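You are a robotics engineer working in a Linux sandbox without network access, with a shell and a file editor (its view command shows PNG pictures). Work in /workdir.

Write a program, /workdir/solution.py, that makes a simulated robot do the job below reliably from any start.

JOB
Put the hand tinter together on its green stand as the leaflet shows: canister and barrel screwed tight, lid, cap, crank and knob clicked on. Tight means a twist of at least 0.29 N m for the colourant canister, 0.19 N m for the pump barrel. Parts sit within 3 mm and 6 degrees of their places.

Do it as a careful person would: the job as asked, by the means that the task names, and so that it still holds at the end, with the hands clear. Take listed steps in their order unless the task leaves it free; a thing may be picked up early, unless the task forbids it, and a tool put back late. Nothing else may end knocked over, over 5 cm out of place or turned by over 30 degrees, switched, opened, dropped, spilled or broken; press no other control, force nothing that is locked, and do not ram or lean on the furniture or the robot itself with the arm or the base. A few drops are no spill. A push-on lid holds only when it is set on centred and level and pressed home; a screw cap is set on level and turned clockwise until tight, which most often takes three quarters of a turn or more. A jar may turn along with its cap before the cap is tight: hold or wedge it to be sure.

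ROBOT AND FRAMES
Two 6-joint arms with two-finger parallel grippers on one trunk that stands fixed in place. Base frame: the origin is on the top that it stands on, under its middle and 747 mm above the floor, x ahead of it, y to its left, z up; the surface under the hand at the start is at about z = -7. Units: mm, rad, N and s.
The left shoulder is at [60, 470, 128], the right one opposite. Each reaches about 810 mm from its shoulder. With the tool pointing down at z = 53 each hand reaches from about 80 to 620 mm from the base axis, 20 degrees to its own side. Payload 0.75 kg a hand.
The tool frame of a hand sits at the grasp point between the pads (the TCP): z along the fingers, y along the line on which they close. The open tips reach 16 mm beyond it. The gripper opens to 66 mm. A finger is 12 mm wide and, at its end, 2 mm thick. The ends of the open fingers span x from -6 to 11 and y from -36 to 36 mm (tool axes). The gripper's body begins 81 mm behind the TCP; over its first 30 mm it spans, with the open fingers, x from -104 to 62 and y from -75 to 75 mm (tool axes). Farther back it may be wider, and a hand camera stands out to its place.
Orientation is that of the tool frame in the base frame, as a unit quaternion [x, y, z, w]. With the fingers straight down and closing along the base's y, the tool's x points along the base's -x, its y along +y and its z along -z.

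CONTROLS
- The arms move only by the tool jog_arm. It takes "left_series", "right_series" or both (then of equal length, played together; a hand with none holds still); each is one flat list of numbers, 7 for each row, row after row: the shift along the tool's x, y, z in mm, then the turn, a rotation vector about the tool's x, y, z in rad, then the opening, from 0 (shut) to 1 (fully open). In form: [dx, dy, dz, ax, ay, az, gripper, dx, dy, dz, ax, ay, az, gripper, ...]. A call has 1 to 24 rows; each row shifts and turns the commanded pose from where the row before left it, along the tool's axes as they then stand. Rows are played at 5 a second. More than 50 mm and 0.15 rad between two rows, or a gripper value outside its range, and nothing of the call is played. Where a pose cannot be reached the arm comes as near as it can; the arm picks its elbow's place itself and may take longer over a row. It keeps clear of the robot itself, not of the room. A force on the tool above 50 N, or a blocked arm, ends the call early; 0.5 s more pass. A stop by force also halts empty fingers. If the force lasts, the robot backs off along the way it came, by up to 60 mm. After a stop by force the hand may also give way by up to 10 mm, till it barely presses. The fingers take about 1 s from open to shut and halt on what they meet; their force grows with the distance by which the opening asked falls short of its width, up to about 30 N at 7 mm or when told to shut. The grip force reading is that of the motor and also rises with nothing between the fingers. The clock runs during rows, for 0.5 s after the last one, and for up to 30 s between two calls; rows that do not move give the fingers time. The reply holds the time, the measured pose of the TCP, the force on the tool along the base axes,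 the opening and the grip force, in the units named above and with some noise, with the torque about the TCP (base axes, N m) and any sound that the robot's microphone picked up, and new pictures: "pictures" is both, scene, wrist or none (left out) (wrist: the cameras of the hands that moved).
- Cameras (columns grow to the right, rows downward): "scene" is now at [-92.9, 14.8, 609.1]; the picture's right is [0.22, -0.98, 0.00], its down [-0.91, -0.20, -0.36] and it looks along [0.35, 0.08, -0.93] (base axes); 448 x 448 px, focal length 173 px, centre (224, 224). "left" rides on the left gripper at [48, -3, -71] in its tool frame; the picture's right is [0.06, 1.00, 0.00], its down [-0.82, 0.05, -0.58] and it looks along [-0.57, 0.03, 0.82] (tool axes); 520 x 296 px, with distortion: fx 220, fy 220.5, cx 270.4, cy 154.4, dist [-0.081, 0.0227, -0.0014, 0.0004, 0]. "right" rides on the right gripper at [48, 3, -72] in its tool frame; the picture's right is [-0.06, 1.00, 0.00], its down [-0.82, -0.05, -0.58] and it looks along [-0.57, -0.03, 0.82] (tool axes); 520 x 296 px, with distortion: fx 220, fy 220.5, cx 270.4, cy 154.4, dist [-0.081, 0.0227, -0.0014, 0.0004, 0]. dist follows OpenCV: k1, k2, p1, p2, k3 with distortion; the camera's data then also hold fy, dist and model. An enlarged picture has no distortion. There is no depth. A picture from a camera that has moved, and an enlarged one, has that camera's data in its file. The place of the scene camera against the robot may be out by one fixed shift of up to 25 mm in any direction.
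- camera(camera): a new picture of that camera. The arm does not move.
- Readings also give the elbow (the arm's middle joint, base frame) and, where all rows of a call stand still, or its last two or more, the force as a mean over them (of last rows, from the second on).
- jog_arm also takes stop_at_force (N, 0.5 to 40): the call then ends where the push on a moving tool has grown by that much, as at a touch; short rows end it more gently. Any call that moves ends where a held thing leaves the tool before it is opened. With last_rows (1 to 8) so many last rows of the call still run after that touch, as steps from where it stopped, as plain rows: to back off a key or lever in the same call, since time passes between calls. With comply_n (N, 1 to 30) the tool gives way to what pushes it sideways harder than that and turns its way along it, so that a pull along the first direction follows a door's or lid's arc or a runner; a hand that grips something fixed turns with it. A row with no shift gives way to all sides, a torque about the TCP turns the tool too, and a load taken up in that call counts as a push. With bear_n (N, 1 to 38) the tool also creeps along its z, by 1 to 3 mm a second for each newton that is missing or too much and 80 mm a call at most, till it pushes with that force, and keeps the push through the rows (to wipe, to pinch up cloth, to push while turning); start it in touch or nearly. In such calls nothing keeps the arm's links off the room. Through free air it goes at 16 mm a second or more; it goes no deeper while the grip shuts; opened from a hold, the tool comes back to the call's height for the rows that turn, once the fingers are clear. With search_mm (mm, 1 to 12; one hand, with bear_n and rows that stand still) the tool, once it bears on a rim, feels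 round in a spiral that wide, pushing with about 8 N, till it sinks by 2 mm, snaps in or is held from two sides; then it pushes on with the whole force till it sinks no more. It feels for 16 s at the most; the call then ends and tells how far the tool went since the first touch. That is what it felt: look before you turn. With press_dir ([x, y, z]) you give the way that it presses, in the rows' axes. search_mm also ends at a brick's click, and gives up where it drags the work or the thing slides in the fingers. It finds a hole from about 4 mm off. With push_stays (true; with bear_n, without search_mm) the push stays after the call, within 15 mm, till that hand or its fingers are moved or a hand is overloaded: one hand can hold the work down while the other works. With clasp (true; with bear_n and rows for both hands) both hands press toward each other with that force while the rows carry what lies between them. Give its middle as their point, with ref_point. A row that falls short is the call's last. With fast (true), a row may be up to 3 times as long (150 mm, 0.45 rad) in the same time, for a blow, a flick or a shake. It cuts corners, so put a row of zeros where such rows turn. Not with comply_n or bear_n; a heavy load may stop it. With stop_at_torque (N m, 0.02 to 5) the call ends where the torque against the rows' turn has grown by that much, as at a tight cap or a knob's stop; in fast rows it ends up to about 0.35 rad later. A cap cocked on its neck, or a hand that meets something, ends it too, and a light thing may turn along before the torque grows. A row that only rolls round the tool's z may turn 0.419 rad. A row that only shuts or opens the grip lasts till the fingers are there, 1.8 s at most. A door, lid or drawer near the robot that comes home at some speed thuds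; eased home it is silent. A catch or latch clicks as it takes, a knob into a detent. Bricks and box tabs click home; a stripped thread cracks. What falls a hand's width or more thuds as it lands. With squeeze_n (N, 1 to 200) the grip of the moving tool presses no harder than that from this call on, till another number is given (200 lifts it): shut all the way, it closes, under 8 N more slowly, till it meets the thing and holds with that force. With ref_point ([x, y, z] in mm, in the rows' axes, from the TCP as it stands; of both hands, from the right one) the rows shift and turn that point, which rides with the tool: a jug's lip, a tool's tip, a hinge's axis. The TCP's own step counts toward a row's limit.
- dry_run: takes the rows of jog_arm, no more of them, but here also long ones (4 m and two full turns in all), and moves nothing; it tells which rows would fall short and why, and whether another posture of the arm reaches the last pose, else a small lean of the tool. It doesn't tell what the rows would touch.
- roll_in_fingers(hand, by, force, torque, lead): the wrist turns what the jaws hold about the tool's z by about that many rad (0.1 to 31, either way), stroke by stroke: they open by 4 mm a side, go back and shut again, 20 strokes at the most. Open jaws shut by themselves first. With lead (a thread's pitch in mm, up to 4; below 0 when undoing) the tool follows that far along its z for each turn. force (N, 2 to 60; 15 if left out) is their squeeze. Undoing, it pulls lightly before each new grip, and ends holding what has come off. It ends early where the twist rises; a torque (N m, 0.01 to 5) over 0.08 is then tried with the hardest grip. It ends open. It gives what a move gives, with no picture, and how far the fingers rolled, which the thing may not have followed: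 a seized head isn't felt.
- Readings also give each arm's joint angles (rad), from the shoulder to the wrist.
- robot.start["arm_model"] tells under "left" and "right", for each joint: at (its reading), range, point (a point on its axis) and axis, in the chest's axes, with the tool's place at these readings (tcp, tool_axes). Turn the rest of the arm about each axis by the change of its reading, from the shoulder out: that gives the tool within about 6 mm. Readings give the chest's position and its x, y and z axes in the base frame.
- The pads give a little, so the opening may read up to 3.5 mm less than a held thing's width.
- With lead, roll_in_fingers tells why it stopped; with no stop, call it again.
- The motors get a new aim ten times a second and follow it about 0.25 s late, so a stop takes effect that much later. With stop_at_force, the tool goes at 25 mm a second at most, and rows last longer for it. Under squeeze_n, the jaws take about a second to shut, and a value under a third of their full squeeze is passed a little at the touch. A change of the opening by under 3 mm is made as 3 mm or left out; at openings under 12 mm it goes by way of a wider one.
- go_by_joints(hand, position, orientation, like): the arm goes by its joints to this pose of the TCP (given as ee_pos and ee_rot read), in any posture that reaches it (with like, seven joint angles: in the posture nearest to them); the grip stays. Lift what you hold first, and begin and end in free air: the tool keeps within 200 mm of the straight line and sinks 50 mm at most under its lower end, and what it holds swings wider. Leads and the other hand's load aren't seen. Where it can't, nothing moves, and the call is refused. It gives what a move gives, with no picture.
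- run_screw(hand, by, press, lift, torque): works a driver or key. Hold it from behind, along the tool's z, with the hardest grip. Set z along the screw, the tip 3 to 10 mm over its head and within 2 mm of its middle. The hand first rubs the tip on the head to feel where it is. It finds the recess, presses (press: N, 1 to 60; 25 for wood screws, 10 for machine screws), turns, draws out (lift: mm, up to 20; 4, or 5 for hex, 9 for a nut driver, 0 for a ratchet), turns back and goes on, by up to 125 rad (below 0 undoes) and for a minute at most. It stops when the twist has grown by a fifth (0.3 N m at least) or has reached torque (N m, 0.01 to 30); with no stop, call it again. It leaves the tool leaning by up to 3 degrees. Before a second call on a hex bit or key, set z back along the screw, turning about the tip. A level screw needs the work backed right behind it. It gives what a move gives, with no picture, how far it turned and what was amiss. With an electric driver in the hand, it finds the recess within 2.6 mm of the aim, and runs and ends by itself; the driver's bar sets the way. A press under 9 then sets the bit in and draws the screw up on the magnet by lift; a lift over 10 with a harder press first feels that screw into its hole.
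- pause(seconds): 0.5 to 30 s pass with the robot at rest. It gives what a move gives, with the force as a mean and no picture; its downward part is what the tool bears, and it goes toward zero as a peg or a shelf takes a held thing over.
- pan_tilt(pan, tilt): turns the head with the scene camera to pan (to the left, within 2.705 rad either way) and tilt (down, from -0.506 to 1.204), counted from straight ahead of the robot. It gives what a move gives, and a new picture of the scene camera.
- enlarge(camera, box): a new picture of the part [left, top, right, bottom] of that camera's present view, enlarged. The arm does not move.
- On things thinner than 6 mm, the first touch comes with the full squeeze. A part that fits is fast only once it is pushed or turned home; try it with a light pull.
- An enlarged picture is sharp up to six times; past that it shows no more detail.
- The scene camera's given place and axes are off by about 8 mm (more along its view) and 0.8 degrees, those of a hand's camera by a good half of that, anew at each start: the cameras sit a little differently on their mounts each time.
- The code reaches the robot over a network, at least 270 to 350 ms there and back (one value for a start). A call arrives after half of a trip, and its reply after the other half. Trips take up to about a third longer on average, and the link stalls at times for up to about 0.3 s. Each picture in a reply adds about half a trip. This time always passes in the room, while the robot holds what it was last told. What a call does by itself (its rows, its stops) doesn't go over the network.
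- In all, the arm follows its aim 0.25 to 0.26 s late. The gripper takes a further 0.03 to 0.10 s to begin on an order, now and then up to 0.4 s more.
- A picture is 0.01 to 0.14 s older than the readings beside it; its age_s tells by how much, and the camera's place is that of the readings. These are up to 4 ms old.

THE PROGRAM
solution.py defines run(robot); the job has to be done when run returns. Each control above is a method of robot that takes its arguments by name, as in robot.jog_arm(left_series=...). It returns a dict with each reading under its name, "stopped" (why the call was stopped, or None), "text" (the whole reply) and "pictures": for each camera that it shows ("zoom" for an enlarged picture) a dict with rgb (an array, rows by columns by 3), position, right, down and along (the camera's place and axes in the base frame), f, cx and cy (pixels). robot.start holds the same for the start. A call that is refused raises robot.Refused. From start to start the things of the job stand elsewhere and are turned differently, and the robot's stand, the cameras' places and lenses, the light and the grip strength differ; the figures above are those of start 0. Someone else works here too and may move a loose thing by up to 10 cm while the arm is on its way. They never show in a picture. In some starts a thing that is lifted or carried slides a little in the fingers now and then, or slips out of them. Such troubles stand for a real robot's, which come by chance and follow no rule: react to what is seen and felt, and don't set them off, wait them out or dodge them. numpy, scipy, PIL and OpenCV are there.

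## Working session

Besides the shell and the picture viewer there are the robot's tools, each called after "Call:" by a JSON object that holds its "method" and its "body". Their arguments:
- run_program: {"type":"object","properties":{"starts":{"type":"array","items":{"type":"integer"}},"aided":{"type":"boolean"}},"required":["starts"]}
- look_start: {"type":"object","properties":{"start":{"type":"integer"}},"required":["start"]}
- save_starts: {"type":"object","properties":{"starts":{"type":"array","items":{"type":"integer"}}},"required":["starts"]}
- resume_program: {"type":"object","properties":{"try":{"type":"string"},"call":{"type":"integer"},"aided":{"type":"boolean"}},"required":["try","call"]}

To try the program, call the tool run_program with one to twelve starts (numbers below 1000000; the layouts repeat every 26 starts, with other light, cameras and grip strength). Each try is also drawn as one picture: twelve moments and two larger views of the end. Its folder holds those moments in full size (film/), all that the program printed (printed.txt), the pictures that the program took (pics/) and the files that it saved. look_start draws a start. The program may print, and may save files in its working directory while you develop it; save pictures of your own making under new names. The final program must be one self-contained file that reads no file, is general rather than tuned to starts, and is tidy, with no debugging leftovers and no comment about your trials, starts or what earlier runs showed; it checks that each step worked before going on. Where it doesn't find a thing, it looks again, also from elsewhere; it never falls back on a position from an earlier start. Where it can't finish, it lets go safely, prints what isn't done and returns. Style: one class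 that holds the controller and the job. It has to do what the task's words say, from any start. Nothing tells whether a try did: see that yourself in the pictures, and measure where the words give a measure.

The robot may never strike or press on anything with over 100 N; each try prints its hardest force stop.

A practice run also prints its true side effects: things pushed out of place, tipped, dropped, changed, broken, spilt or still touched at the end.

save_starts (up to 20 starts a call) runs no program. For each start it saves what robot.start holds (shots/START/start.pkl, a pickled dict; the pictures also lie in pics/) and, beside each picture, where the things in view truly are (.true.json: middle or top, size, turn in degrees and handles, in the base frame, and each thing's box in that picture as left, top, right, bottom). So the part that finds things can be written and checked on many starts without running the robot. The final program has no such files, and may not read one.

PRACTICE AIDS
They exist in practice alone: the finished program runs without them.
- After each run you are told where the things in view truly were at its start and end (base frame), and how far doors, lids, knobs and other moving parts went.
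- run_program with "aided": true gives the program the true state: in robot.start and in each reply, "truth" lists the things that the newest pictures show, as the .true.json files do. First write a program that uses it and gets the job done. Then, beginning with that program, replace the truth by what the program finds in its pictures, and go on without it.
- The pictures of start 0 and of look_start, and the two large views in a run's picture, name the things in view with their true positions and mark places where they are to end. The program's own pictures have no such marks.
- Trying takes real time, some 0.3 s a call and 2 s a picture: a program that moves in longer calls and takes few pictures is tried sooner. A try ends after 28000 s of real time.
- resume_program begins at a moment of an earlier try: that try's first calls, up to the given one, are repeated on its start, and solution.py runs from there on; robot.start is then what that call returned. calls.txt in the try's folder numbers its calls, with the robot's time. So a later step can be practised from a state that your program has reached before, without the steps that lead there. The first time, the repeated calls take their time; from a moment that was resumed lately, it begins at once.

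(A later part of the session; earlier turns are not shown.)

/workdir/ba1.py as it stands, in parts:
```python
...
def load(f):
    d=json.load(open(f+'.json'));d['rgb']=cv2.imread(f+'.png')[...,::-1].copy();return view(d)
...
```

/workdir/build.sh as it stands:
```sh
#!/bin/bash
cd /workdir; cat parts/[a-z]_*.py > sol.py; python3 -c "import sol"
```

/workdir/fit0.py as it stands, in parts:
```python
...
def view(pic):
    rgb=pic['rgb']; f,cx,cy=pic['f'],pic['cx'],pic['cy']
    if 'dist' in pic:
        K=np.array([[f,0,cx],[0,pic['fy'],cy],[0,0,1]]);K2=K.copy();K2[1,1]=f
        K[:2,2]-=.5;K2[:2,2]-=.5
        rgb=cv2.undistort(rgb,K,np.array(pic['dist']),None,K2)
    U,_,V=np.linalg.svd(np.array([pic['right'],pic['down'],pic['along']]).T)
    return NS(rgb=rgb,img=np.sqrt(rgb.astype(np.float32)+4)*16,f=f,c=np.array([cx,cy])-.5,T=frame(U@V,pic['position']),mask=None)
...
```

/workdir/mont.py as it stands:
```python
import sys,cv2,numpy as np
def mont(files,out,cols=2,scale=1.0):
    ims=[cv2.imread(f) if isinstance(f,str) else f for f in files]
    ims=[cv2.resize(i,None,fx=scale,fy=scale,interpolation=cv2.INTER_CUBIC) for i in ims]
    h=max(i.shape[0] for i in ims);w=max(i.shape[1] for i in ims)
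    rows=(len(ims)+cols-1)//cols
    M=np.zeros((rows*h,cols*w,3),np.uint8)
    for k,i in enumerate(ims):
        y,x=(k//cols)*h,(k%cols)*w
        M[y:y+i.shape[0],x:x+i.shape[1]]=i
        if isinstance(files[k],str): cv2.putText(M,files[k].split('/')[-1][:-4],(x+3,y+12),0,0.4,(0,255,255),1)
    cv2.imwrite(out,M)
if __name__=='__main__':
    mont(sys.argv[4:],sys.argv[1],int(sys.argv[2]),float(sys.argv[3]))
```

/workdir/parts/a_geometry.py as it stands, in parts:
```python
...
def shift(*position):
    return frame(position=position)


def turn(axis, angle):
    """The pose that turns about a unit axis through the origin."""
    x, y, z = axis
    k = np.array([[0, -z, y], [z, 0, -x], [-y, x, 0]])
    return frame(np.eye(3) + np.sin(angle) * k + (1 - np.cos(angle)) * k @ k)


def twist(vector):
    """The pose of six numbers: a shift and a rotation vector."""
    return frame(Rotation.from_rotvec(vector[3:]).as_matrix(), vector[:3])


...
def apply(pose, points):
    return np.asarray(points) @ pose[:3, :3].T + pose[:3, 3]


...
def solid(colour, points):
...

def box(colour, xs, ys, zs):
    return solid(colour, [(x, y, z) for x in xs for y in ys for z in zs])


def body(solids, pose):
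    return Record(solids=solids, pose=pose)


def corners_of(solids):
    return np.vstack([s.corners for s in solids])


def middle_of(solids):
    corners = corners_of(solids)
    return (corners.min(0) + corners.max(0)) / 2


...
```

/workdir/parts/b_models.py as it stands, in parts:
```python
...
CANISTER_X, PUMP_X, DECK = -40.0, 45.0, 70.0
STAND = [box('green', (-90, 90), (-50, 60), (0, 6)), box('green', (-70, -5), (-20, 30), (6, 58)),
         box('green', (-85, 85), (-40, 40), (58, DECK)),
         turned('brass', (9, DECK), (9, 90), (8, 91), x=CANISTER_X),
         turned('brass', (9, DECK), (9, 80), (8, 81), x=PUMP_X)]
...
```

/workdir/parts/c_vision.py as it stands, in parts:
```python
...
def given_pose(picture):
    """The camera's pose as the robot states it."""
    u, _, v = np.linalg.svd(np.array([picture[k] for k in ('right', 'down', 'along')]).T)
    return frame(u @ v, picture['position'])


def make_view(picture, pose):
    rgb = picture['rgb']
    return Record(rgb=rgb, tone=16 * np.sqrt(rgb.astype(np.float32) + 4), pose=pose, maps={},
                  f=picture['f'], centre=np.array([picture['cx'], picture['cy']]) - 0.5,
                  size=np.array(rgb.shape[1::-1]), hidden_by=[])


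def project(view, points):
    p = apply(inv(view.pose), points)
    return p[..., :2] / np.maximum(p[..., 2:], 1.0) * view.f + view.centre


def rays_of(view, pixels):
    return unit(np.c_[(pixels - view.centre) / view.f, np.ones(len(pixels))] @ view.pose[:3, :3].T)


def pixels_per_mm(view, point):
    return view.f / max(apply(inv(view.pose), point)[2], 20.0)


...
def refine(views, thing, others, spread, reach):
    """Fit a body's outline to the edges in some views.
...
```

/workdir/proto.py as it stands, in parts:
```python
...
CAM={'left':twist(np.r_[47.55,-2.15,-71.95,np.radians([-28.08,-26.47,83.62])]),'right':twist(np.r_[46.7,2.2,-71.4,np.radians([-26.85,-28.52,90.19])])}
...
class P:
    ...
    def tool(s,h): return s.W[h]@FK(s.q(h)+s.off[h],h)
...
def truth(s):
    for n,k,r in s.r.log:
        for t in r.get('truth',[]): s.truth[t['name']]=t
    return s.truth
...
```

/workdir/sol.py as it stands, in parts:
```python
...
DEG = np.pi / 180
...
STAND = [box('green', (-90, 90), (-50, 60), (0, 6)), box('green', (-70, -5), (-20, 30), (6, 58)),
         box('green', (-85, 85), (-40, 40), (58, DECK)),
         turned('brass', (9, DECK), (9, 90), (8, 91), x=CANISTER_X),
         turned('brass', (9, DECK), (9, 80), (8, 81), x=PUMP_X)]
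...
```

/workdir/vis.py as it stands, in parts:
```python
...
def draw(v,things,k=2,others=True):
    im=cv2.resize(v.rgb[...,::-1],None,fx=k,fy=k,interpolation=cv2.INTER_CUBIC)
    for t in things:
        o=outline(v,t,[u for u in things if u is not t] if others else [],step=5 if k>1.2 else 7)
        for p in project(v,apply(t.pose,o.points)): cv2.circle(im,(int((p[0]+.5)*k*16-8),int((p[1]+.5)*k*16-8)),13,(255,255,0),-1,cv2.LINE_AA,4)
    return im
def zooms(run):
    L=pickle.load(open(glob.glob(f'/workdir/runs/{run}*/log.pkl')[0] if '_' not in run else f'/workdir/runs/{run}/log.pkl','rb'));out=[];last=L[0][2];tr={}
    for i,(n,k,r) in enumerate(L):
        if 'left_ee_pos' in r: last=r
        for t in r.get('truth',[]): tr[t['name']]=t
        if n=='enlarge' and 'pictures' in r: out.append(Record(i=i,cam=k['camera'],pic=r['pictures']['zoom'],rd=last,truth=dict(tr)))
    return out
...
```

View /tmp/m1.png

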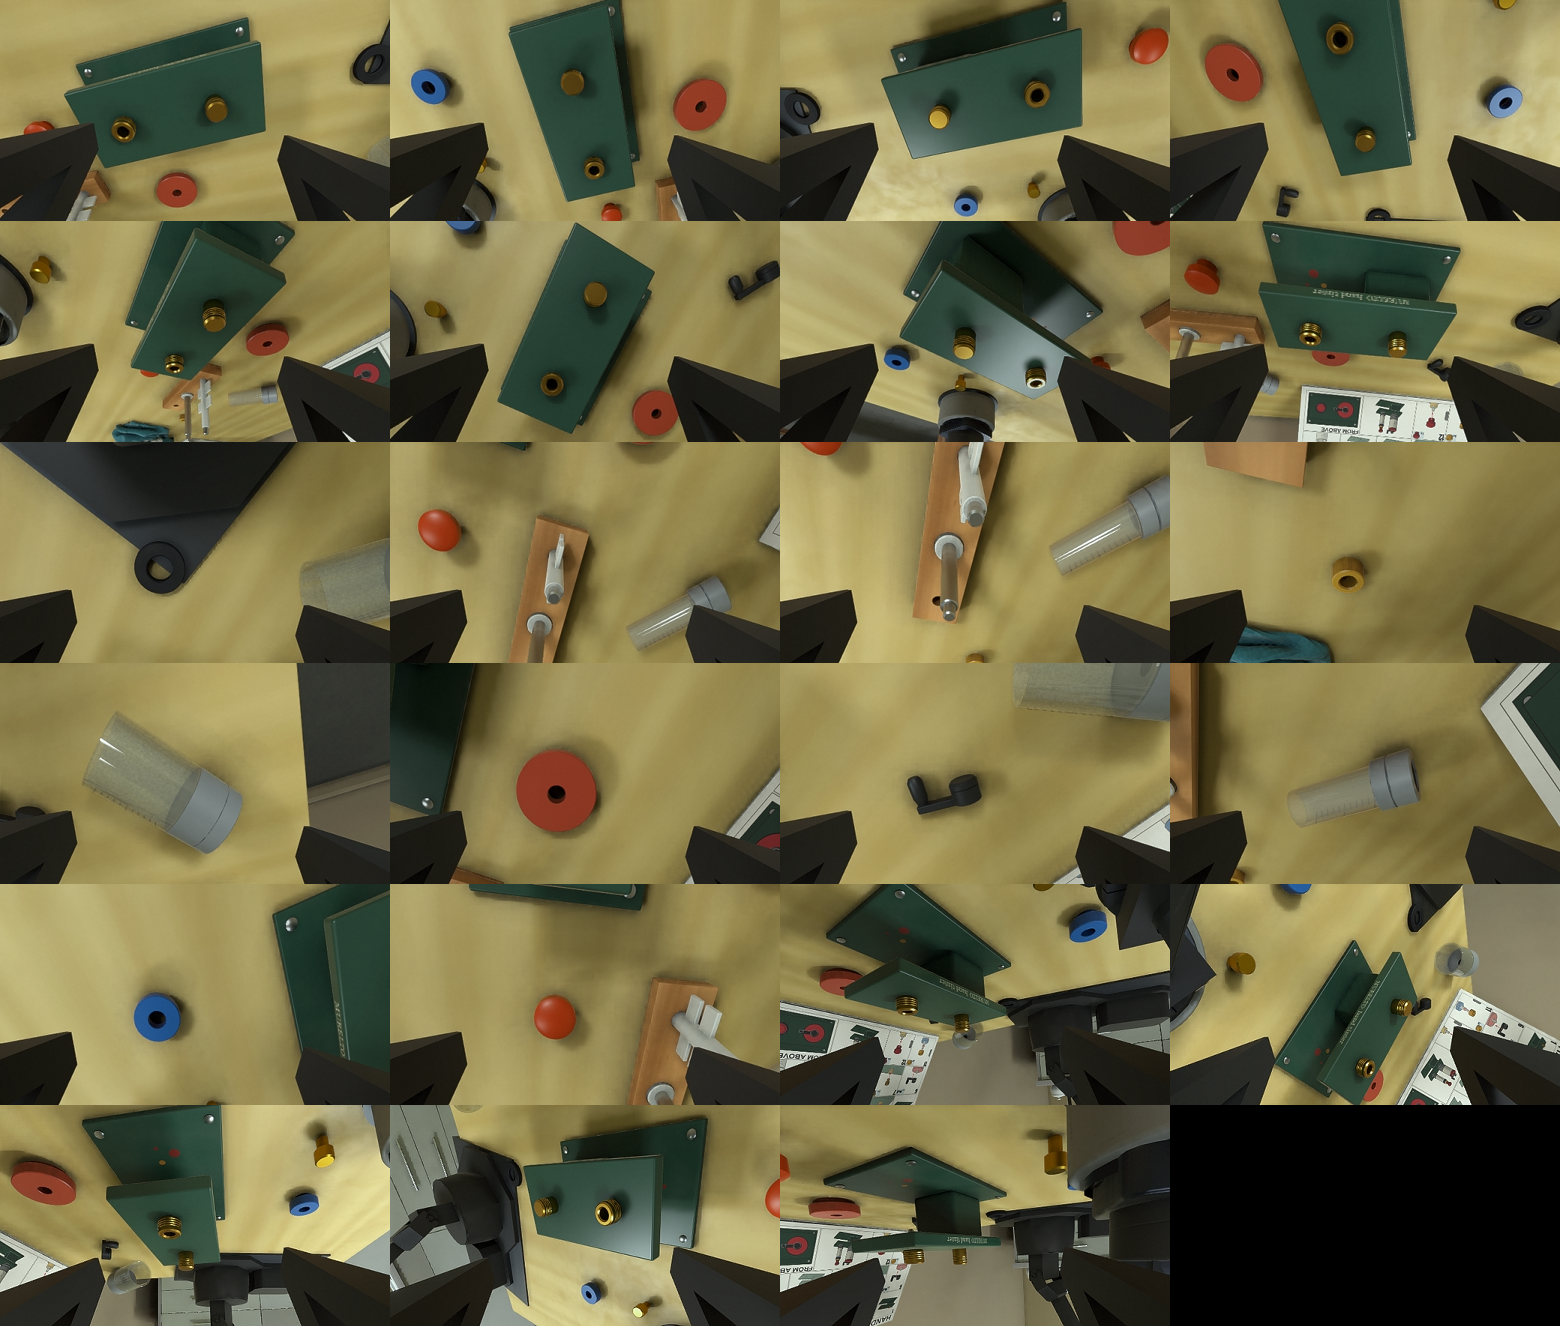

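```bash
cd /workdir; cat > parts/d_search.py <<'E'

def ramp(value, low, high):
    return np.clip((value - low) / (high - low), 0, 1)


def paint(view, bodies, shade):
    """A picture of the bodies, each solid filled with shade(solid), the nearest on top."""
    canvas = np.zeros(view.size[::-1], np.uint8)
    eye = view.pose[:3, 3]
    order = sorted(((norm(apply(b.pose, s.middle) - eye), i, j) for i, b in enumerate(bodies)
                    for j, s in enumerate(b.solids)), reverse=True)
    for _, i, j in order:
        s = bodies[i].solids[j]
        world = apply(bodies[i].pose, s.corners)
        if ((world - eye) @ view.pose[:3, 2]).max() > 1:
            flat = np.clip(project(view, world), -1e5, 1e5)
            cv2.fillConvexPoly(canvas, cv2.convexHull(np.int32(flat * 16)), shade(s), shift=4)
    return canvas


def colour_features(view):
    rgb = cv2.GaussianBlur(view.rgb.astype(np.float32), (0, 0), 0.8) + 4
    hue, saturation, value = cv2.split(cv2.cvtColor(rgb, cv2.COLOR_RGB2HSV))
    warmth = np.log((rgb[..., 0] + rgb[..., 1]) / 2 / rgb[..., 2])
    tint = np.log(rgb[..., 0] / rgb[..., 1])
    wood = (saturation > 0.15) & (value > 50) & (abs(hue - 35) < 35)
    if wood.mean() < 0.05:
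        wood = value > 0
    table = Record(**{k: np.median(a[wood]) for k, a in (('warmth', warmth), ('tint', tint), ('value', value))})
    return Record(hue=hue, saturation=saturation, bright=value / table.value, warmth=warmth, tint=tint, table=table)


def likeness(view, colour):
    """For each pixel, from 0 to 1: how much it looks like a colour rather than the table."""
    if 'features' not in view.maps:
        view.maps['features'] = colour_features(view)
    if colour not in view.maps:
        c = view.maps['features']

        def hue(middle, half):
            return ramp(abs((c.hue - middle + 180) % 360 - 180), half + 12, half)
        warm = c.warmth / max(c.table.warmth, 0.2)
        view.maps[colour] = np.float32({
            'green': lambda: hue(140, 35) * ramp(c.saturation, 0.08, 0.2),
            'teal': lambda: hue(188, 18) * ramp(c.saturation, 0.25, 0.4),
            'blue': lambda: hue(220, 22) * ramp(c.saturation, 0.25, 0.45),
            'red': lambda: hue(0, 22) * ramp(c.tint - c.table.tint, 0.25, 0.5),
            'yellow': lambda: hue(48, 16) * ramp(c.warmth - c.table.warmth, 0.2, 0.5),
            'brass': lambda: hue(44, 16) * ramp(c.warmth - c.table.warmth, 0.2, 0.5),
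            'black': lambda: ramp(c.bright, 0.55, 0.35) * ramp(c.saturation, 0.55, 0.35),
            'grey': lambda: ramp(warm, 0.5, 0.25) * ramp(c.saturation, 0.35, 0.25) * ramp(c.bright, 0.35, 0.5),
            'white': lambda: ramp(warm, 0.7, 0.4) * ramp(c.saturation, 0.35, 0.25) * ramp(c.bright, 0.6, 0.85),
        }[colour]())
    return view.maps[colour]


def part_of(view, low, high, scale):
    """The view of a rectangle of a picture, scaled."""
    size = np.maximum(np.int32((high - low) * scale), 2)
    warp = np.c_[np.eye(2) * scale, -low * scale]

    def cut(image):
        image = cv2.GaussianBlur(image, (0, 0), 0.4 / scale) if scale < 0.8 else image
        return cv2.warpAffine(image, warp, tuple(size.tolist()), borderMode=cv2.BORDER_CONSTANT)
    return Record(pose=view.pose, f=view.f * scale, centre=(view.centre - low) * scale, size=size, cut=cut)


def edge_field(image, floor):
    """Edges as two channels that agree where edges run the same way."""
    image = cv2.GaussianBlur(np.float32(image), (0, 0), 1.0)
    gx, gy = (np.atleast_3d(cv2.Sobel(image, cv2.CV_32F, *k)) / 8 for k in ((1, 0), (0, 1)))
    power = (gx * gx + gy * gy).sum(2)
    return np.dstack([(gx * gx - gy * gy).sum(2), 2 * (gx * gy).sum(2)]) / (power + floor ** 2)[..., None]


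def on_level(view, pixels, height):
    """Where the rays through some pixels meet a level plane."""
    eye, rays = view.pose[:3, 3], rays_of(view, np.atleast_2d(pixels))
    return eye + rays * ((height - eye[2]) / np.minimum(rays[:, 2], -1e-3))[:, None]


def spots(view, colour, size, level, free):
    """The pixels at the middle of patches of a colour, about size mm across, clearest first."""
    scale = pixels_per_mm(view, on_level(view, view.size / 2, level)[0])
    small = part_of(view, np.zeros(2), view.size, min(1.0, 8 / (size * scale)))
    width = size * scale * small.f / view.f
    patch = small.cut(likeness(view, colour) * free)
    merit = cv2.GaussianBlur(patch, (0, 0), 0.35 * width, borderType=cv2.BORDER_CONSTANT)
    merit -= 0.7 * cv2.GaussianBlur(patch, (0, 0), 1.2 * width, borderType=cv2.BORDER_CONSTANT)
    peaks = (merit == cv2.dilate(merit, np.ones((int(width) | 1,) * 2))) & (merit > 0.1)
    return np.argwhere(peaks)[np.argsort(-merit[peaks]), ::-1] * view.f / small.f


def guesses(view, kind, pixel, level, free):
    """Each way in which a thing can rest near a pixel, moved to its best match."""
    span = 2 * norm(corners_of(kind.solids) - middle_of(kind.solids), axis=1).max()
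    scale = pixels_per_mm(view, on_level(view, pixel, level + kind.patch / 2)[0])
    small = part_of(view, pixel - 1.25 * span * scale, pixel + 1.25 * span * scale,
                    min(1.5, max(50 / span, 14 / kind.patch) / scale))
    unhidden = small.cut(free)
    field = np.dstack([small.cut((2 * likeness(view, kind.colour) - 1) * free),
                       edge_field(small.cut(view.tone), 2.0) * cv2.erode(unhidden, np.ones((5, 5)))[..., None]])
    key = middle_of([s for s in kind.solids if s.colour == kind.colour])
    found = []
    for rest in kind.rests:
        pose = shift(0, 0, level) @ rest
        height = apply(pose, key)[2]
        pose = shift(*on_level(view, pixel, height)[0] - apply(pose, key)) @ pose
        labels = paint(small, [body(kind.solids, pose)], lambda s: 200 if s.colour == kind.colour else 100)
        x, y, w, h = cv2.boundingRect(cv2.dilate(labels, np.ones((7, 7))))
        labels = labels[y:y + h, x:x + w]
        if not (labels == 200).any():
            continue
        edges = edge_field(labels, 15.0)
        template = np.dstack([(labels == 200) / (labels == 200).sum(), 1.5 * edges / norm(edges, axis=2).sum()])
        _, merit, _, corner = cv2.minMaxLoc(cv2.matchTemplate(field, np.float32(template), cv2.TM_CCORR))
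        moved = on_level(view, pixel + (np.array(corner) - (x, y)) * view.f / small.f, height)[0]
        found.append((merit, shift(*moved - apply(pose, key)) @ pose))
    return sorted(found, key=lambda g: -g[0])

E
cat > parts/e_arm.py <<'E'

# ---------------------------------------------------------------- the arms

SHOULDER = {'left': np.array([60.0, 470, 128]), 'right': np.array([60.0, -470, 128])}
JOINT_SIGN = {'left': np.array([-1, 1, 1, -1, 1, -1]), 'right': np.ones(6)}
JOINT_LOW = np.array([-3.0, -1.75, 0.12, -2.95, 0.2, -2.98])
JOINT_HIGH = np.array([3.0, 1.19, 3.0, 2.95, 2.16, 2.98])
UPPER_ARM, FOREARM, HAND = np.array([59.55, 0, 300]), 300.0, 199.75
TIP, PAD_X, WIDEST = 16.0, 2.0, 66.0


def links(side, q):
    """The poses of the upper arm, the forearm and the tool."""
    upper = shift(*SHOULDER[side]) @ turn(Z, q[0]) @ turn(Y, q[1])
    fore = upper @ shift(*UPPER_ARM) @ turn(Y, q[2] - np.pi / 2)
    wrist = fore @ shift(FOREARM, 0, 0) @ turn(X, q[3]) @ turn(Y, q[4]) @ turn(X, q[5])
    return upper, fore, wrist @ shift(HAND, 0, 0) @ turn(Y, np.pi / 2)


def forward(side, q):
    return links(side, q)[2]


def inverse(side, tool):
    """The joint angles for a tool pose, elbow up and wrist bent, or None."""
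    x, y, z = tool[:3, 3] - tool[:3, 2] * HAND - SHOULDER[side]
    out, upper = np.hypot(x, y), norm(UPPER_ARM)
    span = np.hypot(out, z)
    if not 60 < span < upper + FOREARM:
        return None
    rise = np.arctan2(out, z) - np.arccos((upper ** 2 + span ** 2 - FOREARM ** 2) / (2 * upper * span))
    fall = np.arctan2(out - upper * np.sin(rise), z - upper * np.cos(rise))
    swing, lift = np.arctan2(y, x), rise - np.arctan2(UPPER_ARM[0], UPPER_ARM[2])
    m = turn(Y, np.pi / 2 - fall) @ turn(Z, -swing) @ tool @ turn(Y, -np.pi / 2)
    q = np.array([swing, lift, fall - lift, np.arctan2(m[1, 0], -m[2, 0]),
                  np.arccos(np.clip(m[0, 0], -1, 1)), np.arctan2(m[0, 1], m[0, 2])])
    return q if np.all((q > JOINT_LOW) & (q < JOINT_HIGH)) else None


def joints_in(reading, side):
    return np.delete(reading[side + '_joint angles'], 2) * JOINT_SIGN[side]

E
./build.sh
cat > cal0.py <<'E'
from vis import *
def rests(solids,*rs,step=15,lift=0):
    out=[]
    for tilt,roll,yaws in rs:
        R=turn(Y,tilt*DEG)@turn(Z,roll*DEG);R=shift(0,0,lift-apply(R,corners_of(solids))[:,2].min())@R
        out+=[turn(Z,y*DEG)@R for y in yaws]
    return out
KS=Record(solids=STAND,colour='green',patch=80,rests=rests(STAND,(0,0,range(-180,180,6))))
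def cam(z,x):
    g=given_pose(z.pic)
    if z.cam=='scene': return g@twist(x[24:30])
    k=0 if z.cam=='left' else 12;q=joints_in(z.rd,z.cam)
    return forward(z.cam,q+x[k:k+6])@inv(forward(z.cam,q))@g@twist(x[k+6:k+12])
FM=[solid('black',[(2+a*(8+.33*s),g*(33-1+t*(5+.5*s)),18-s) for s in(0,60) for a in(-1,1) for t in(0,1)]) for g in(-1,1)]
def mkview(z,x):
    v=make_view(z.pic,cam(z,x))
    if z.cam!='scene':
        import proto
        v.tool=v.pose@inv(proto.CAM[z.cam]@twist(x[(6 if z.cam=='left' else 18):][:6]));v.hidden_by=[body(FM,v.tool)]
    return v
def standpose(x): return shift(*x[30:33])@turn(Z,x[33])
SIG=np.r_[np.tile(np.r_[np.array([.6,.6,.6,2,2,2])*DEG,3,3,3,[.5*DEG]*3],2),15,15,15,[.8*DEG]*3,1e3,1e3,6,10]
def bundle(x,obs):
    def res(x):
        r=[(x-np.r_[np.zeros(32),-5,0])/SIG]
        for z,m in obs:
            v=Record(pose=cam(z,x),f=m.view.f,centre=m.view.centre);e=((project(v,apply(standpose(x),m.points))-m.targets)*m.normals).sum(1)
            r.append(e*np.sqrt(m.weight*min(1,40/len(e)))/.6)
        return np.concatenate(r)
    return least_squares(res,x,x_scale=np.minimum(SIG,np.r_[np.ones(33)*10,.02])).x
def calib(run,v_=False):
    Zs=zooms(run);x=np.zeros(34);x[32]=-5;best=None
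    for z in Zs[:6]:
        v=mkview(z,x);free=np.ones(v.rgb.shape[:2],np.float32)
        for p in spots(v,'green',80,-5,free)[:2]:
            for m,T in guesses(v,KS,p,-5,free)[:3]:
                if abs(np.arctan2(T[1,0],T[0,0])+1.57)>1.5: continue
                f=refine([v],body(STAND,T),[],[10,10,10,.02,.02,.1],6)
                if best is None or f.support*f.shown>best[0]: best=(f.support*f.shown,f,z)
    f=best[1];x[30:32]=f.pose[:2,3];x[33]=np.arctan2(f.pose[1,0],f.pose[0,0]);obs=[(best[2],f.matches[0])];sup=[]
    n={'left':0,'right':0}
    for z in Zs[6:14]+[z for z in Zs if z.cam=='right']:
        v=mkview(z,x);free=np.float32(paint(v,v.hidden_by,lambda s:1)==0);S=standpose(x)
        c=[S]
        if n[z.cam]<3:
            K=Record(**vars(KS));K.rests=[turn(Z,x[33]+a*DEG) for a in(-8,-4,0,4,8)]
            c+=[T for m,T in guesses(v,K,project(v,apply(S,middle_of(STAND[:3]))),x[32],free)[:2]]
        f=max((refine([v],body(STAND,T),[],[15,15,15,.06,.06,.06],8) for T in c),key=lambda f:f.support);sup.append(f.support)
        if f.support>.5: obs.append((z,f.matches[0]));n[z.cam]+=1;x=bundle(x,obs)
    return x,obs,Zs,sup
if __name__=='__main__':
    out={}
    for s in(1,2,3,4,5,8,10,11,12):
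        t=time.time();x,obs,Zs,sup=calib(f'016_start{s}');out[s]=x
        e=[np.sqrt(np.average((((project(mkview(z,x),apply(standpose(x),m.points))-m.targets)*m.normals).sum(1))**2,weights=m.weight)) for z,m in obs]
        print(s,'%.0fs'%(time.time()-t),np.array(sup),'\n  rms',np.array(e),'\n  L',x[:6]/DEG,x[6:9],'R',x[12:18]/DEG,x[18:21],'S',x[24:27],x[30:33],x[33]/DEG,Zs[-1].truth['canister seal']['foot_top_z'][0])
    pickle.dump(out,open('cal.pkl','wb'))
E
python3 cal0.py
```

```text
1 7s [0.9 0.7 0.8 0.8 0.9 0.8 0.8 0.8 0.6 0.9 0.8 0.8 0. ] 
  rms [0.3 0.4 0.6 0.6 0.4 0.4 0.4 1.  0.6 1.2 0.4 0.5 0.4] 
  L [ 0.3  0.2  0.1 -0.5  0.1 -1.8] [-0.4 -1.9 -3.1] R [ 0.2 -0.8  0.8  1.  -1.8  4.7] [ 8.2 -1.6  3.1] S [ 5.7 23.3 14.7] [183.6 125.6  -6.7] -91.45033262586965 -5.0
2 8s [0.9 0.7 0.8 0.9 0.9 0.8 0.7 0.9 0.7 0.9 0.9 0.8 0.7] 
  rms [0.3 0.4 0.5 0.7 0.6 0.3 0.7 0.9 0.7 1.1 0.5 0.4 0.5 0.6] 
  L [ 1.9  0.  -0.3 -3.5  1.7  1.1] [-4.7  0.5 -4.6] R [ 1.   0.4 -0.2 -1.9 -0.8 -1.6] [  3.8  -0.5 -10.1] S [14.9  6.8 17.7] [198.2 129.   -5.7] -84.43886008418926 -5.0
3 8s [0.8 0.8 0.7 0.8 0.9 0.9 0.8 0.9 0.8 0.8 0.8 0.7 0.8] 
  rms [0.2 0.5 0.4 1.5 1.1 0.5 0.4 0.7 0.7 0.4 0.4 0.4 0.6 0.6] 
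  L [ 0.3  0.6 -0.3 -1.3 -1.8 -1.6] [-4.3 -4.2 -4.2] R [ 0.7  0.9 -0.  -3.7 -0.6 -1.6] [-4.5  1.8  1.9] S [ 5.6 -8.5 10.6] [239.4 110.8  -7.3] -92.45753815330607 -4.0
4 7s [0.9 0.8 0.8 0.8 0.9 0.8 0.8 0.9 0.9 0.9 0.8 0.7] 
  rms [0.3 0.3 0.3 0.6 0.6 0.3 0.4 0.7 0.6 0.3 0.3 0.4 0.6] 
  L [ 0.2  0.1 -0.2 -2.1 -1.1  4.7] [-1.  -4.4  0.4] R [-0.9 -0.4  0.2  0.5  1.9 -0.7] [ -8.8   1.3 -13.2] S [-1.3 -3.5 11.4] [166.8 135.5  -5.1] -76.44563120647327 -5.0
5 8s [0.9 0.9 0.8 0.8 0.9 0.8 0.7 0.9 0.8 0.9 0.9 0.9 0.7] 
  rms [0.2 0.4 0.4 1.4 0.8 0.4 1.  0.8 0.8 0.4 0.3 0.3 0.4 0.5] 
  L [-0.2  0.7  0.1  3.5  1.2  1.2] [0.9 1.2 4. ] R [ 1.3  0.3 -0.6 -1.9 -1.5  1.7] [ 2.1 -6.8  5.5] S [  8.7 -12.5  10.6] [176.6 145.9  -4.9] -74.96130659289126 -3.0
8 9s [0.9 0.8 0.8 0.9 0.9 0.8 0.7 0.8 0.7 0.9 0.8 0.6 0.8 0.7] 
  rms [0.3 0.4 0.7 0.5 0.5 0.4 0.3 0.5 0.5 0.8 0.5 0.5 1.6 0.6 0.4] 
  L [ 0.4 -0.1 -0.1 -0.7 -0.9 -1.6] [-2.9 -3.3 -4.8] R [ 0.1  0.3  0.2 -1.2 -0.8  1.9] [-2.8 -2.3  3. ] S [14.4  3.6 -2. ] [257.3 119.4  -9.8] -94.68289689492276 -8.0
10 8s [0.8 0.8 0.7 0.9 0.9 0.8 0.6 0.8 0.8 0.9 0.4 0.6 0.8 0.7] 
  rms [0.3 0.6 0.8 1.2 0.8 0.7 0.4 0.9 0.7 0.3 0.5 1.1 0.4 0.7] 
  L [-0.5  0.3 -0.4 -1.8 -3.   2.8] [-5.7 -5.4  5.3] R [ 0.6  0.3 -0.1 -3.3 -0.4  3.5] [ 2.2  3.4 -9.3] S [10.   8.8 -4.8] [278.7 146.4  -6.7] -91.17728664701653 -7.0
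11 8s [0.8 0.9 0.8 0.9 0.9 0.9 0.8 0.8 0.9 0.9 0.8 0.7 0.8 0.8] 
  rms [0.3 0.4 0.5 0.7 0.5 0.5 0.3 0.8 0.7 0.4 0.4 0.5 0.8 0.5 0.4] 
  L [ 1.1  0.1 -0.1 -1.3  1.7  1. ] [ 4.9 -3.4 -7.3] R [ 0.3  0.2 -0.2 -0.1 -0.4  1.2] [ 2.8  1.1 -1.8] S [-0.2 -4.  -5. ] [278.5 139.2  -2.7] -95.91354810834935 -1.0
12 8s [0.8 0.7 0.7 0.8 0.9 0.8 0.6 0.8 0.8 0.8 0.7 0.7 0.8 0.5] 
  rms [0.2 0.6 0.4 1.2 0.7 0.7 0.6 1.4 0.7 0.6 0.6 0.8 0.7 0.5] 
  L [-0.7  0.9 -0.4  1.6 -1.5 -0.2] [-1.9 -1.4 -1.6] R [ 1.2 -0.2  0.1 -3.8 -1.2  0.5] [ 1.  -6.7 -0.6] S [-5.6 10.   1.6] [284.4 222.7  -8.8] -92.68867120452624 -6.0
```

```bash
cd /workdir; cat > cal1.py <<'E'
from cal0 import *
import cal0
def own(solids,P):
    return np.argmin([abs((P@s.planes[:,:3].T+s.planes[:,3]).max(1)) for s in solids],0)
def morph(solids,P,w,d):
    Q=P.copy()
    for i,s in enumerate(solids):
        lo,hi=s.corners.min(0),s.corners.max(0);k=w==i;t=(P[k]-lo)/(hi-lo);Q[k]+=d[i,:3]*(1-t)+d[i,3:]*t
    return Q
if __name__=='__main__':
    D={}
    for s in(1,2,3,4,5,8,10,11,12):
        x,obs,Zs,sup=calib(f'016_start{s}');D[s]=(x,[(Record(cam=z.cam,pic={k:v for k,v in z.pic.items() if k!='rgb'},rd={k:v for k,v in z.rd.items() if k!='pictures'}),Record(points=m.points,targets=m.targets,normals=m.normals,weight=m.weight,view=Record(f=m.view.f,centre=m.view.centre,pose=m.view.pose),error=m.error)) for z,m in obs],Zs[-1].truth['canister seal']['foot_top_z'][0])
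    pickle.dump(D,open('/tmp/obs.pkl','wb'))
E
python3 cal1.py; cat > cal2.py <<'E'
from cal1 import *
D=pickle.load(open('/tmp/obs.pkl','rb'))
# stand dims with a free pose per view
H=np.zeros((30,30));g=np.zeros(30);tot=0
for s,(x,obs,tz) in D.items():
    for z,m in obs[1:]:
        w=own(STAND,m.points);v=Record(pose=cam(z,x),f=m.view.f,centre=m.view.centre);S=standpose(x);W=np.sqrt(m.weight)
        def r(p): return ((project(v,apply(S@twist(p[:6]),morph(STAND,m.points,w,p[6:].reshape(5,6))))-m.targets)*m.normals).sum(1)*W
        r0=r(np.zeros(36));J=np.array([(r(e*1e-4)-r0)/1e-4 for e in np.eye(36)]).T
        Pj=np.eye(len(r0))-J[:,:6]@np.linalg.pinv(J[:,:6]);A=Pj@J[:,6:];b=Pj@r0;H+=A.T@A;g-=A.T@b;tot+=b@b
pr=np.ones((5,6))*.5;pr[2,[0,1,3,4,5]]=1e6;pr[3:,2]=1e6
d=np.linalg.solve(H+np.diag(pr.ravel()),g);print(d.reshape(5,6));print(tot,tot-d@g)
E
python3 cal2.py
```

```text
[[-0.14  0.03  0.33  0.32  0.2  -0.27]
 [ 0.8   0.24  0.03 -0.16  0.17  0.01]
 [-0.    0.    0.59  0.   -0.    0.  ]
 [-0.06 -0.04  0.   -0.11  0.08 -0.12]
 [-0.12 -0.13 -0.    0.16  0.09  0.06]]
1300.031347002971 1148.581127948571
```

```bash
cd /workdir; cat > cal3.py <<'E'
from cal1 import *
import cal0,sol
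def bbox(colour,xs,ys,zs,c):
    P=[]
    for k in range(3):
        e=np.full(3,c,float);e[k]=0
        P+=[(x,y,z) for x in np.add(xs,[e[0],-e[0]]) for y in np.add(ys,[e[1],-e[1]]) for z in np.add(zs,[e[2],-e[2]])]
    return solid(colour,P)
D=pickle.load(open('/tmp/obs.pkl','rb'))
ZZ={s:zooms(f'016_start{s}') for s in D}
for c in(0,.6,1.,1.5,2):
    ST=[bbox('green',(-90,90),(-50,60),(0,6),c),bbox('green',(-70,-5),(-20,30),(3,61),c),bbox('green',(-85,85),(-40,40),(58,70),c)]+STAND[3:]
    H=np.zeros((30,30));g=np.zeros(30);tot=0;n=0;O={}
    for s,(x,obs,tz) in D.items():
        O[s]=(x,[obs[0]],tz)
        for z in ZZ[s][6:14]+[z for z in ZZ[s] if z.cam=='right']:
            v=mkview(z,x);f=refine([v],body(ST,standpose(x)),[],[15,15,15,.06,.06,.06],3)
            if f.support<.6: continue
            m=f.matches[0];w=own(ST,m.points);S=f.pose;W=np.sqrt(m.weight)
            O[s][1].append((Record(cam=z.cam,pic={k:v for k,v in z.pic.items() if k!='rgb'},rd={k:v for k,v in z.rd.items() if k!='pictures'}),Record(points=m.points,targets=m.targets,normals=m.normals,weight=m.weight,view=Record(f=m.view.f,centre=m.view.centre,pose=m.view.pose),error=m.error)))
            def r(p): return ((project(v,apply(S@twist(p[:6]),morph(ST,m.points,w,p[6:].reshape(5,6))))-m.targets)*m.normals).sum(1)*W
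            r0=r(np.zeros(36));J=np.array([(r(e*1e-4)-r0)/1e-4 for e in np.eye(36)]).T
            Pj=np.eye(len(r0))-J[:,:6]@np.linalg.pinv(J[:,:6]);A=Pj@J[:,6:];b=Pj@r0;H+=A.T@A;g-=A.T@b;tot+=b@b;n+=m.weight.sum()
    pr=np.ones((5,6))*.5;pr[2,[0,1,3,4,5]]=1e6;pr[3:,2]=1e6
    d=np.linalg.solve(H+np.diag(pr.ravel()),g);print(c,n,np.sqrt(tot/n),np.sqrt((tot-d@g)/n));print(d.reshape(5,6));pickle.dump(O,open(f'/tmp/obs{c}.pkl','wb'))
E
python3 cal3.py
```

```text
0 17932.09411337201 0.2669407678049491 0.24933046743767132
[[-0.1 -0.   0.4  0.4  0.1 -0.3]
 [ 0.6  0.3  0.  -0.4  0.2  0. ]
 [-0.   0.   0.6  0.  -0.   0. ]
 [-0.1 -0.  -0.  -0.1  0.1 -0.1]
 [-0.1 -0.2 -0.   0.1  0.2  0.1]]
0.6 18504.106614383512 0.25518095453241824 0.23941638961370557
[[-0.1 -0.   0.2  0.3  0.1 -0.1]
 [ 0.6  0.3  0.  -0.1  0.2  0. ]
 [-0.   0.   0.5  0.  -0.   0. ]
 [-0.1  0.  -0.  -0.1  0.1 -0.3]
 [-0.1 -0.3 -0.   0.2  0.1  0. ]]
1.0 18807.34008250557 0.24749299587399778 0.23355936411449757
[[-0.  -0.  -0.   0.3  0.  -0. ]
 [ 0.7  0.2  0.  -0.   0.2  0. ]
 [-0.   0.   0.3  0.  -0.   0. ]
 [-0.   0.  -0.  -0.1  0.1 -0.4]
 [-0.1 -0.3 -0.   0.2  0.1 -0. ]]
1.5 18892.02806196711 0.24492768858054545 0.23114081073912957
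[[-0.  -0.1 -0.3  0.2 -0.   0.1]
 [ 0.5  0.2  0.  -0.   0.2  0. ]
 [-0.   0.   0.   0.  -0.   0. ]
 [ 0.   0.  -0.  -0.1  0.1 -0.5]
 [-0.1 -0.3 -0.   0.2  0.1 -0.1]]
2 18619.23598206783 0.25194457881549276 0.23640535565122772
[[ 0.  -0.2 -0.4  0.2 -0.1  0.3]
 [ 0.7  0.   0.  -0.   0.2  0. ]
 [-0.   0.  -0.2  0.  -0.   0. ]
 [ 0.1  0.  -0.  -0.1  0.1 -0.5]
 [-0.1 -0.3 -0.   0.2  0.1 -0.1]]
```

```bash
cd /workdir; cat > cal4.py <<'E'
from cal1 import *
D=pickle.load(open('/tmp/obs1.5.pkl','rb'))
def grav(side,q):
    up,fo,t=links(side,q);w=t[:3,3]-t[:3,2]*HAND;e=fo[:3,3];s=SHOULDER[side]
    M=[(.8,(s+e)/2,1),(.7,(e+w)/2,2),(.75,t[:3,3]-t[:3,2]*110,5)]
    A=[Z,up[:3,1],up[:3,1],fo[:3,0],(fo@turn(X,q[3]))[:3,1],t[:3,2]];P=[s,s,e,e,w,w]
    return np.array([sum(m*9.81e-3*np.cross(p-P[j],-Z)@A[j] for m,p,k in M if k>=j) for j in range(6)])
def fit(s,terms):
    x,obs,tz=D[s];obs=[(z,m) for z,m in obs if z.cam!='scene']
    for z,m in obs: z.q=joints_in(z.rd,z.cam);z.g=grav(z.cam,z.q);z.G=inv(forward(z.cam,z.q))@given_pose(z.pic)
    def res(p,pr=True):
        x=p[:34];r=[(x-np.r_[np.zeros(32),-5,0])/SIG,p[34:]/.1] if pr else []
        for z,m in obs:
            k=0 if z.cam=='left' else 12;q=z.q+x[k:k+6];B=np.eye(4);f=m.view.f
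            for i,t in enumerate(terms):
                a=p[34+i*2+k//12]
                if t[0]=='g': q=q+np.eye(6)[t[1]]*z.g[t[1]]*a
                if t[0]=='G': q=q+z.g*a*np.array(t[1])
                if t[0]=='s': q=q+np.eye(6)[t[1]]*z.q[t[1]]*a
                if t[0]=='b': B=B@shift(*SHOULDER[z.cam])@turn(np.eye(3)[t[1]],a)@shift(*-SHOULDER[z.cam])
                if t[0]=='f': f=f*(1+a)
            v=Record(pose=B@forward(z.cam,q)@z.G@twist(x[k+6:k+12]),f=f,centre=m.view.centre);e=((project(v,apply(standpose(x),m.points))-m.targets)*m.normals).sum(1)
            r.append(e*np.sqrt(m.weight*(min(1,40/len(e))/.36 if pr else 1)))
        return np.concatenate(r)
    p=least_squares(res,np.r_[x,np.zeros(2*len(terms))],x_scale=np.r_[np.minimum(SIG,np.r_[np.ones(33)*10,.02]),np.ones(2*len(terms))*.01],max_nfev=6).x
    return np.sqrt((res(p,False)**2).sum()/sum(m.weight.sum() for z,m in obs)),p,p[32]-tz
if __name__=='__main__':
  np.set_printoptions(precision=2)
  for terms in([],[('g',1)],[('g',2)],[('g',4)],[('g',3)],[('s',5)],[('s',0)],[('s',3)],[('b',0),('b',1)],[('f',)]):
    R=[fit(s,terms) for s in D]
    print(terms,np.array([r[0] for r in R]),'dz',np.array([r[2] for r in R]).round(1))
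    if terms: print('     ',np.array([r[1][34] for r in R])*1e3)
E
python3 cal4.py
```

```text
[] [0.44 0.5  0.42 0.41 0.48 0.42 0.49 0.48 0.66] dz [ 0.5  0.7 -2.1  0.  -1.7 -0.1 -1.2 -0.1  0.2]
[('g', 1)] [0.43 0.5  0.41 0.4  0.46 0.42 0.49 0.48 0.65] dz [ 0.4  0.7 -2.1  0.2 -1.6 -0.2 -1.5 -0.2  0.8]
      [-0.47  0.16 -0.31  0.03 -1.23 -0.23 -0.35 -0.2   0.76]
[('g', 2)] [0.44 0.5  0.4  0.4  0.47 0.42 0.49 0.48 0.65] dz [ 0.2  0.2 -2.5 -0.7 -1.9 -0.2 -1.2 -0.6  0.1]
      [ 1.1   0.82  4.52  4.3   3.75  0.63 -0.07  2.7   0.53]
[('g', 4)] [0.44 0.5  0.4  0.4  0.46 0.42 0.49 0.47 0.65] dz [ 0.7  0.8 -3.1 -0.3 -1.4 -0.2 -0.7 -0.2 -0.3]
      [-1.06 -1.28  5.14  2.5  -0.14  0.98 -2.45  1.36  3.63]
[('g', 3)] [0.44 0.49 0.4  0.39 0.48 0.42 0.49 0.47 0.66] dz [ 0.6  0.2 -1.3  0.4 -1.2 -0.2 -1.5 -0.3  0.3]
      [ 0.18 -4.11 -4.92 -6.85 -4.38 -0.21 -0.26 -3.49  0.01]
[('s', 5)] [0.44 0.5  0.42 0.4  0.48 0.41 0.47 0.45 0.64] dz [ 0.6  0.3 -1.9 -0.7 -1.5 -0.8 -1.7 -1.4  1.1]
      [-0.11 -0.15 -0.03  1.04 -0.66  0.98 -0.75  1.   -1.69]
[('s', 0)] [0.44 0.5  0.42 0.41 0.46 0.42 0.49 0.47 0.64] dz [ 0.6  0.6 -2.2  0.5 -0.6 -0.  -1.2  0.   0.5]
      [ 0.32  1.69  0.02  1.82  3.25 -1.17  1.57  2.96  3.71]
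[('s', 3)] [0.44 0.5  0.4  0.39 0.47 0.42 0.48 0.47 0.66] dz [ 0.5  0.7 -1.3  0.5 -1.4 -0.2 -1.5 -0.2  0.3]
      [-0.22  1.8   3.05  3.9   2.31 -0.06 -0.38  1.33  0.15]
[('b', 0), ('b', 1)] [0.43 0.45 0.38 0.4  0.48 0.36 0.48 0.47 0.64] dz [ 0.4 -0.  -1.9 -0.  -1.7 -0.3 -1.8 -0.5 -0.2]
      [-1.73 -0.38 -0.65 -3.71  0.05 -2.4   1.21  2.53  6.97]
[('f',)] [0.44 0.5  0.42 0.41 0.48 0.42 0.47 0.47 0.65] dz [ 0.4  0.7 -2.1  0.1 -1.8 -0.2 -1.3 -0.2  0.3]
      [ 3.37 -0.02 -1.02 -0.84  8.2   3.83 -1.8   1.68 10.1 ]
```

```bash
cd /workdir; python3 - <<'E'
import re
p='parts/a_geometry.py';s=open(p).read()
s=s.replace('''def box(colour, xs, ys, zs):
    return solid(colour, [(x, y, z) for x in xs for y in ys for z in zs])
''','''def box(colour, xs, ys, zs, bevel=0.0):
    insets = bevel * (1 - np.eye(3))
    return solid(colour, [(x, y, z) for i, j, k in insets for x in (xs[0] + i, xs[1] - i)
                          for y in (ys[0] + j, ys[1] - j) for z in (zs[0] + k, zs[1] - k)])
''');open(p,'w').write(s)
p='parts/b_models.py';s=open(p).read()
s=s.replace("""box('green', (-90, 90), (-50, 60), (0, 6)), box('green', (-70, -5), (-20, 30), (6, 58)),
         box('green', (-85, 85), (-40, 40), (58, DECK)),""","""box('green', (-90, 90), (-50, 60), (0, 6), 1.2), box('green', (-69.5, -5), (-20, 30), (3, 61), 1.5),
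         box('green', (-85, 85), (-40, 40), (58, DECK), 1.5),""").replace("(9, 90), (8, 91)","(9, 89.6), (8, 90.6)")
open(p,'w').write(s)
E
./build.sh; python3 cal0.py | grep -v rms | cut -c1-200 | grep ' L ' | head -3; cat > fing.py <<'E'
from cal1 import *
import proto
CAL=pickle.load(open('cal.pkl','rb'))
def fingers(p,w,S=28):
    xa,xb,sa,sb,e,ki,t,ko=p
    return [solid('black',[(x,g*(w/2+y),16-s) for s in(0,S) for x in(xa-sa*s,xb+sb*s) for y in(e+ki*s,e+t+ko*s)]) for g in(-1,1)]
def fview(z,x):
    return make_view(z.pic,proto.CAM[z.cam]@twist(x[(6 if z.cam=='left' else 18):][:6]))
if __name__=='__main__':
    p=np.array([-4,7,.3,.3,0,0,2,.33]);ims=[]
    for s in(1,2,3,5,8,11):
        z=zooms(f'016_start{s}')[7];v=fview(z,CAL[s]);ims.append(draw(v,[body(fingers(p,66),np.eye(4))],1.5)[180:])
    mont(ims,'/tmp/m1.png',2)
E
python3 fing.py
```

```text
  L [ 0.6 -0.1  0.2 -0.5  0.1 -1.7] [-0.8 -2.3 -1.5] R [ 0.1  0.1 -0.1  1.2 -1.7  4.1] [8.1 2.9 6.1] S [ 5.4 25.5 10.2] [185.4 127.1  -5.4] -91.14721910128742 -5.0
  L [ 1.7 -0.3 -0.1 -3.4  1.7  1.4] [-4.8  0.2 -2.6] R [ 1.1  0.4 -0.3 -1.8 -0.7 -1.2] [ 4.2 -1.1 -7.8] S [ 7.8 11.  20.1] [196.5 129.2  -4.5] -84.76137144095307 -5.0
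  L [ 0.1  0.2 -0.2 -1.2 -1.7 -1.7] [-3.  -2.9 -2. ] R [ 0.7  0.7  0.1 -3.7 -0.7 -1.3] [-2.3  1.8  5. ] S [-1.7 -3.8 13. ] [238.1 111.2  -5.6] -92.97939585096762 -4.0
```

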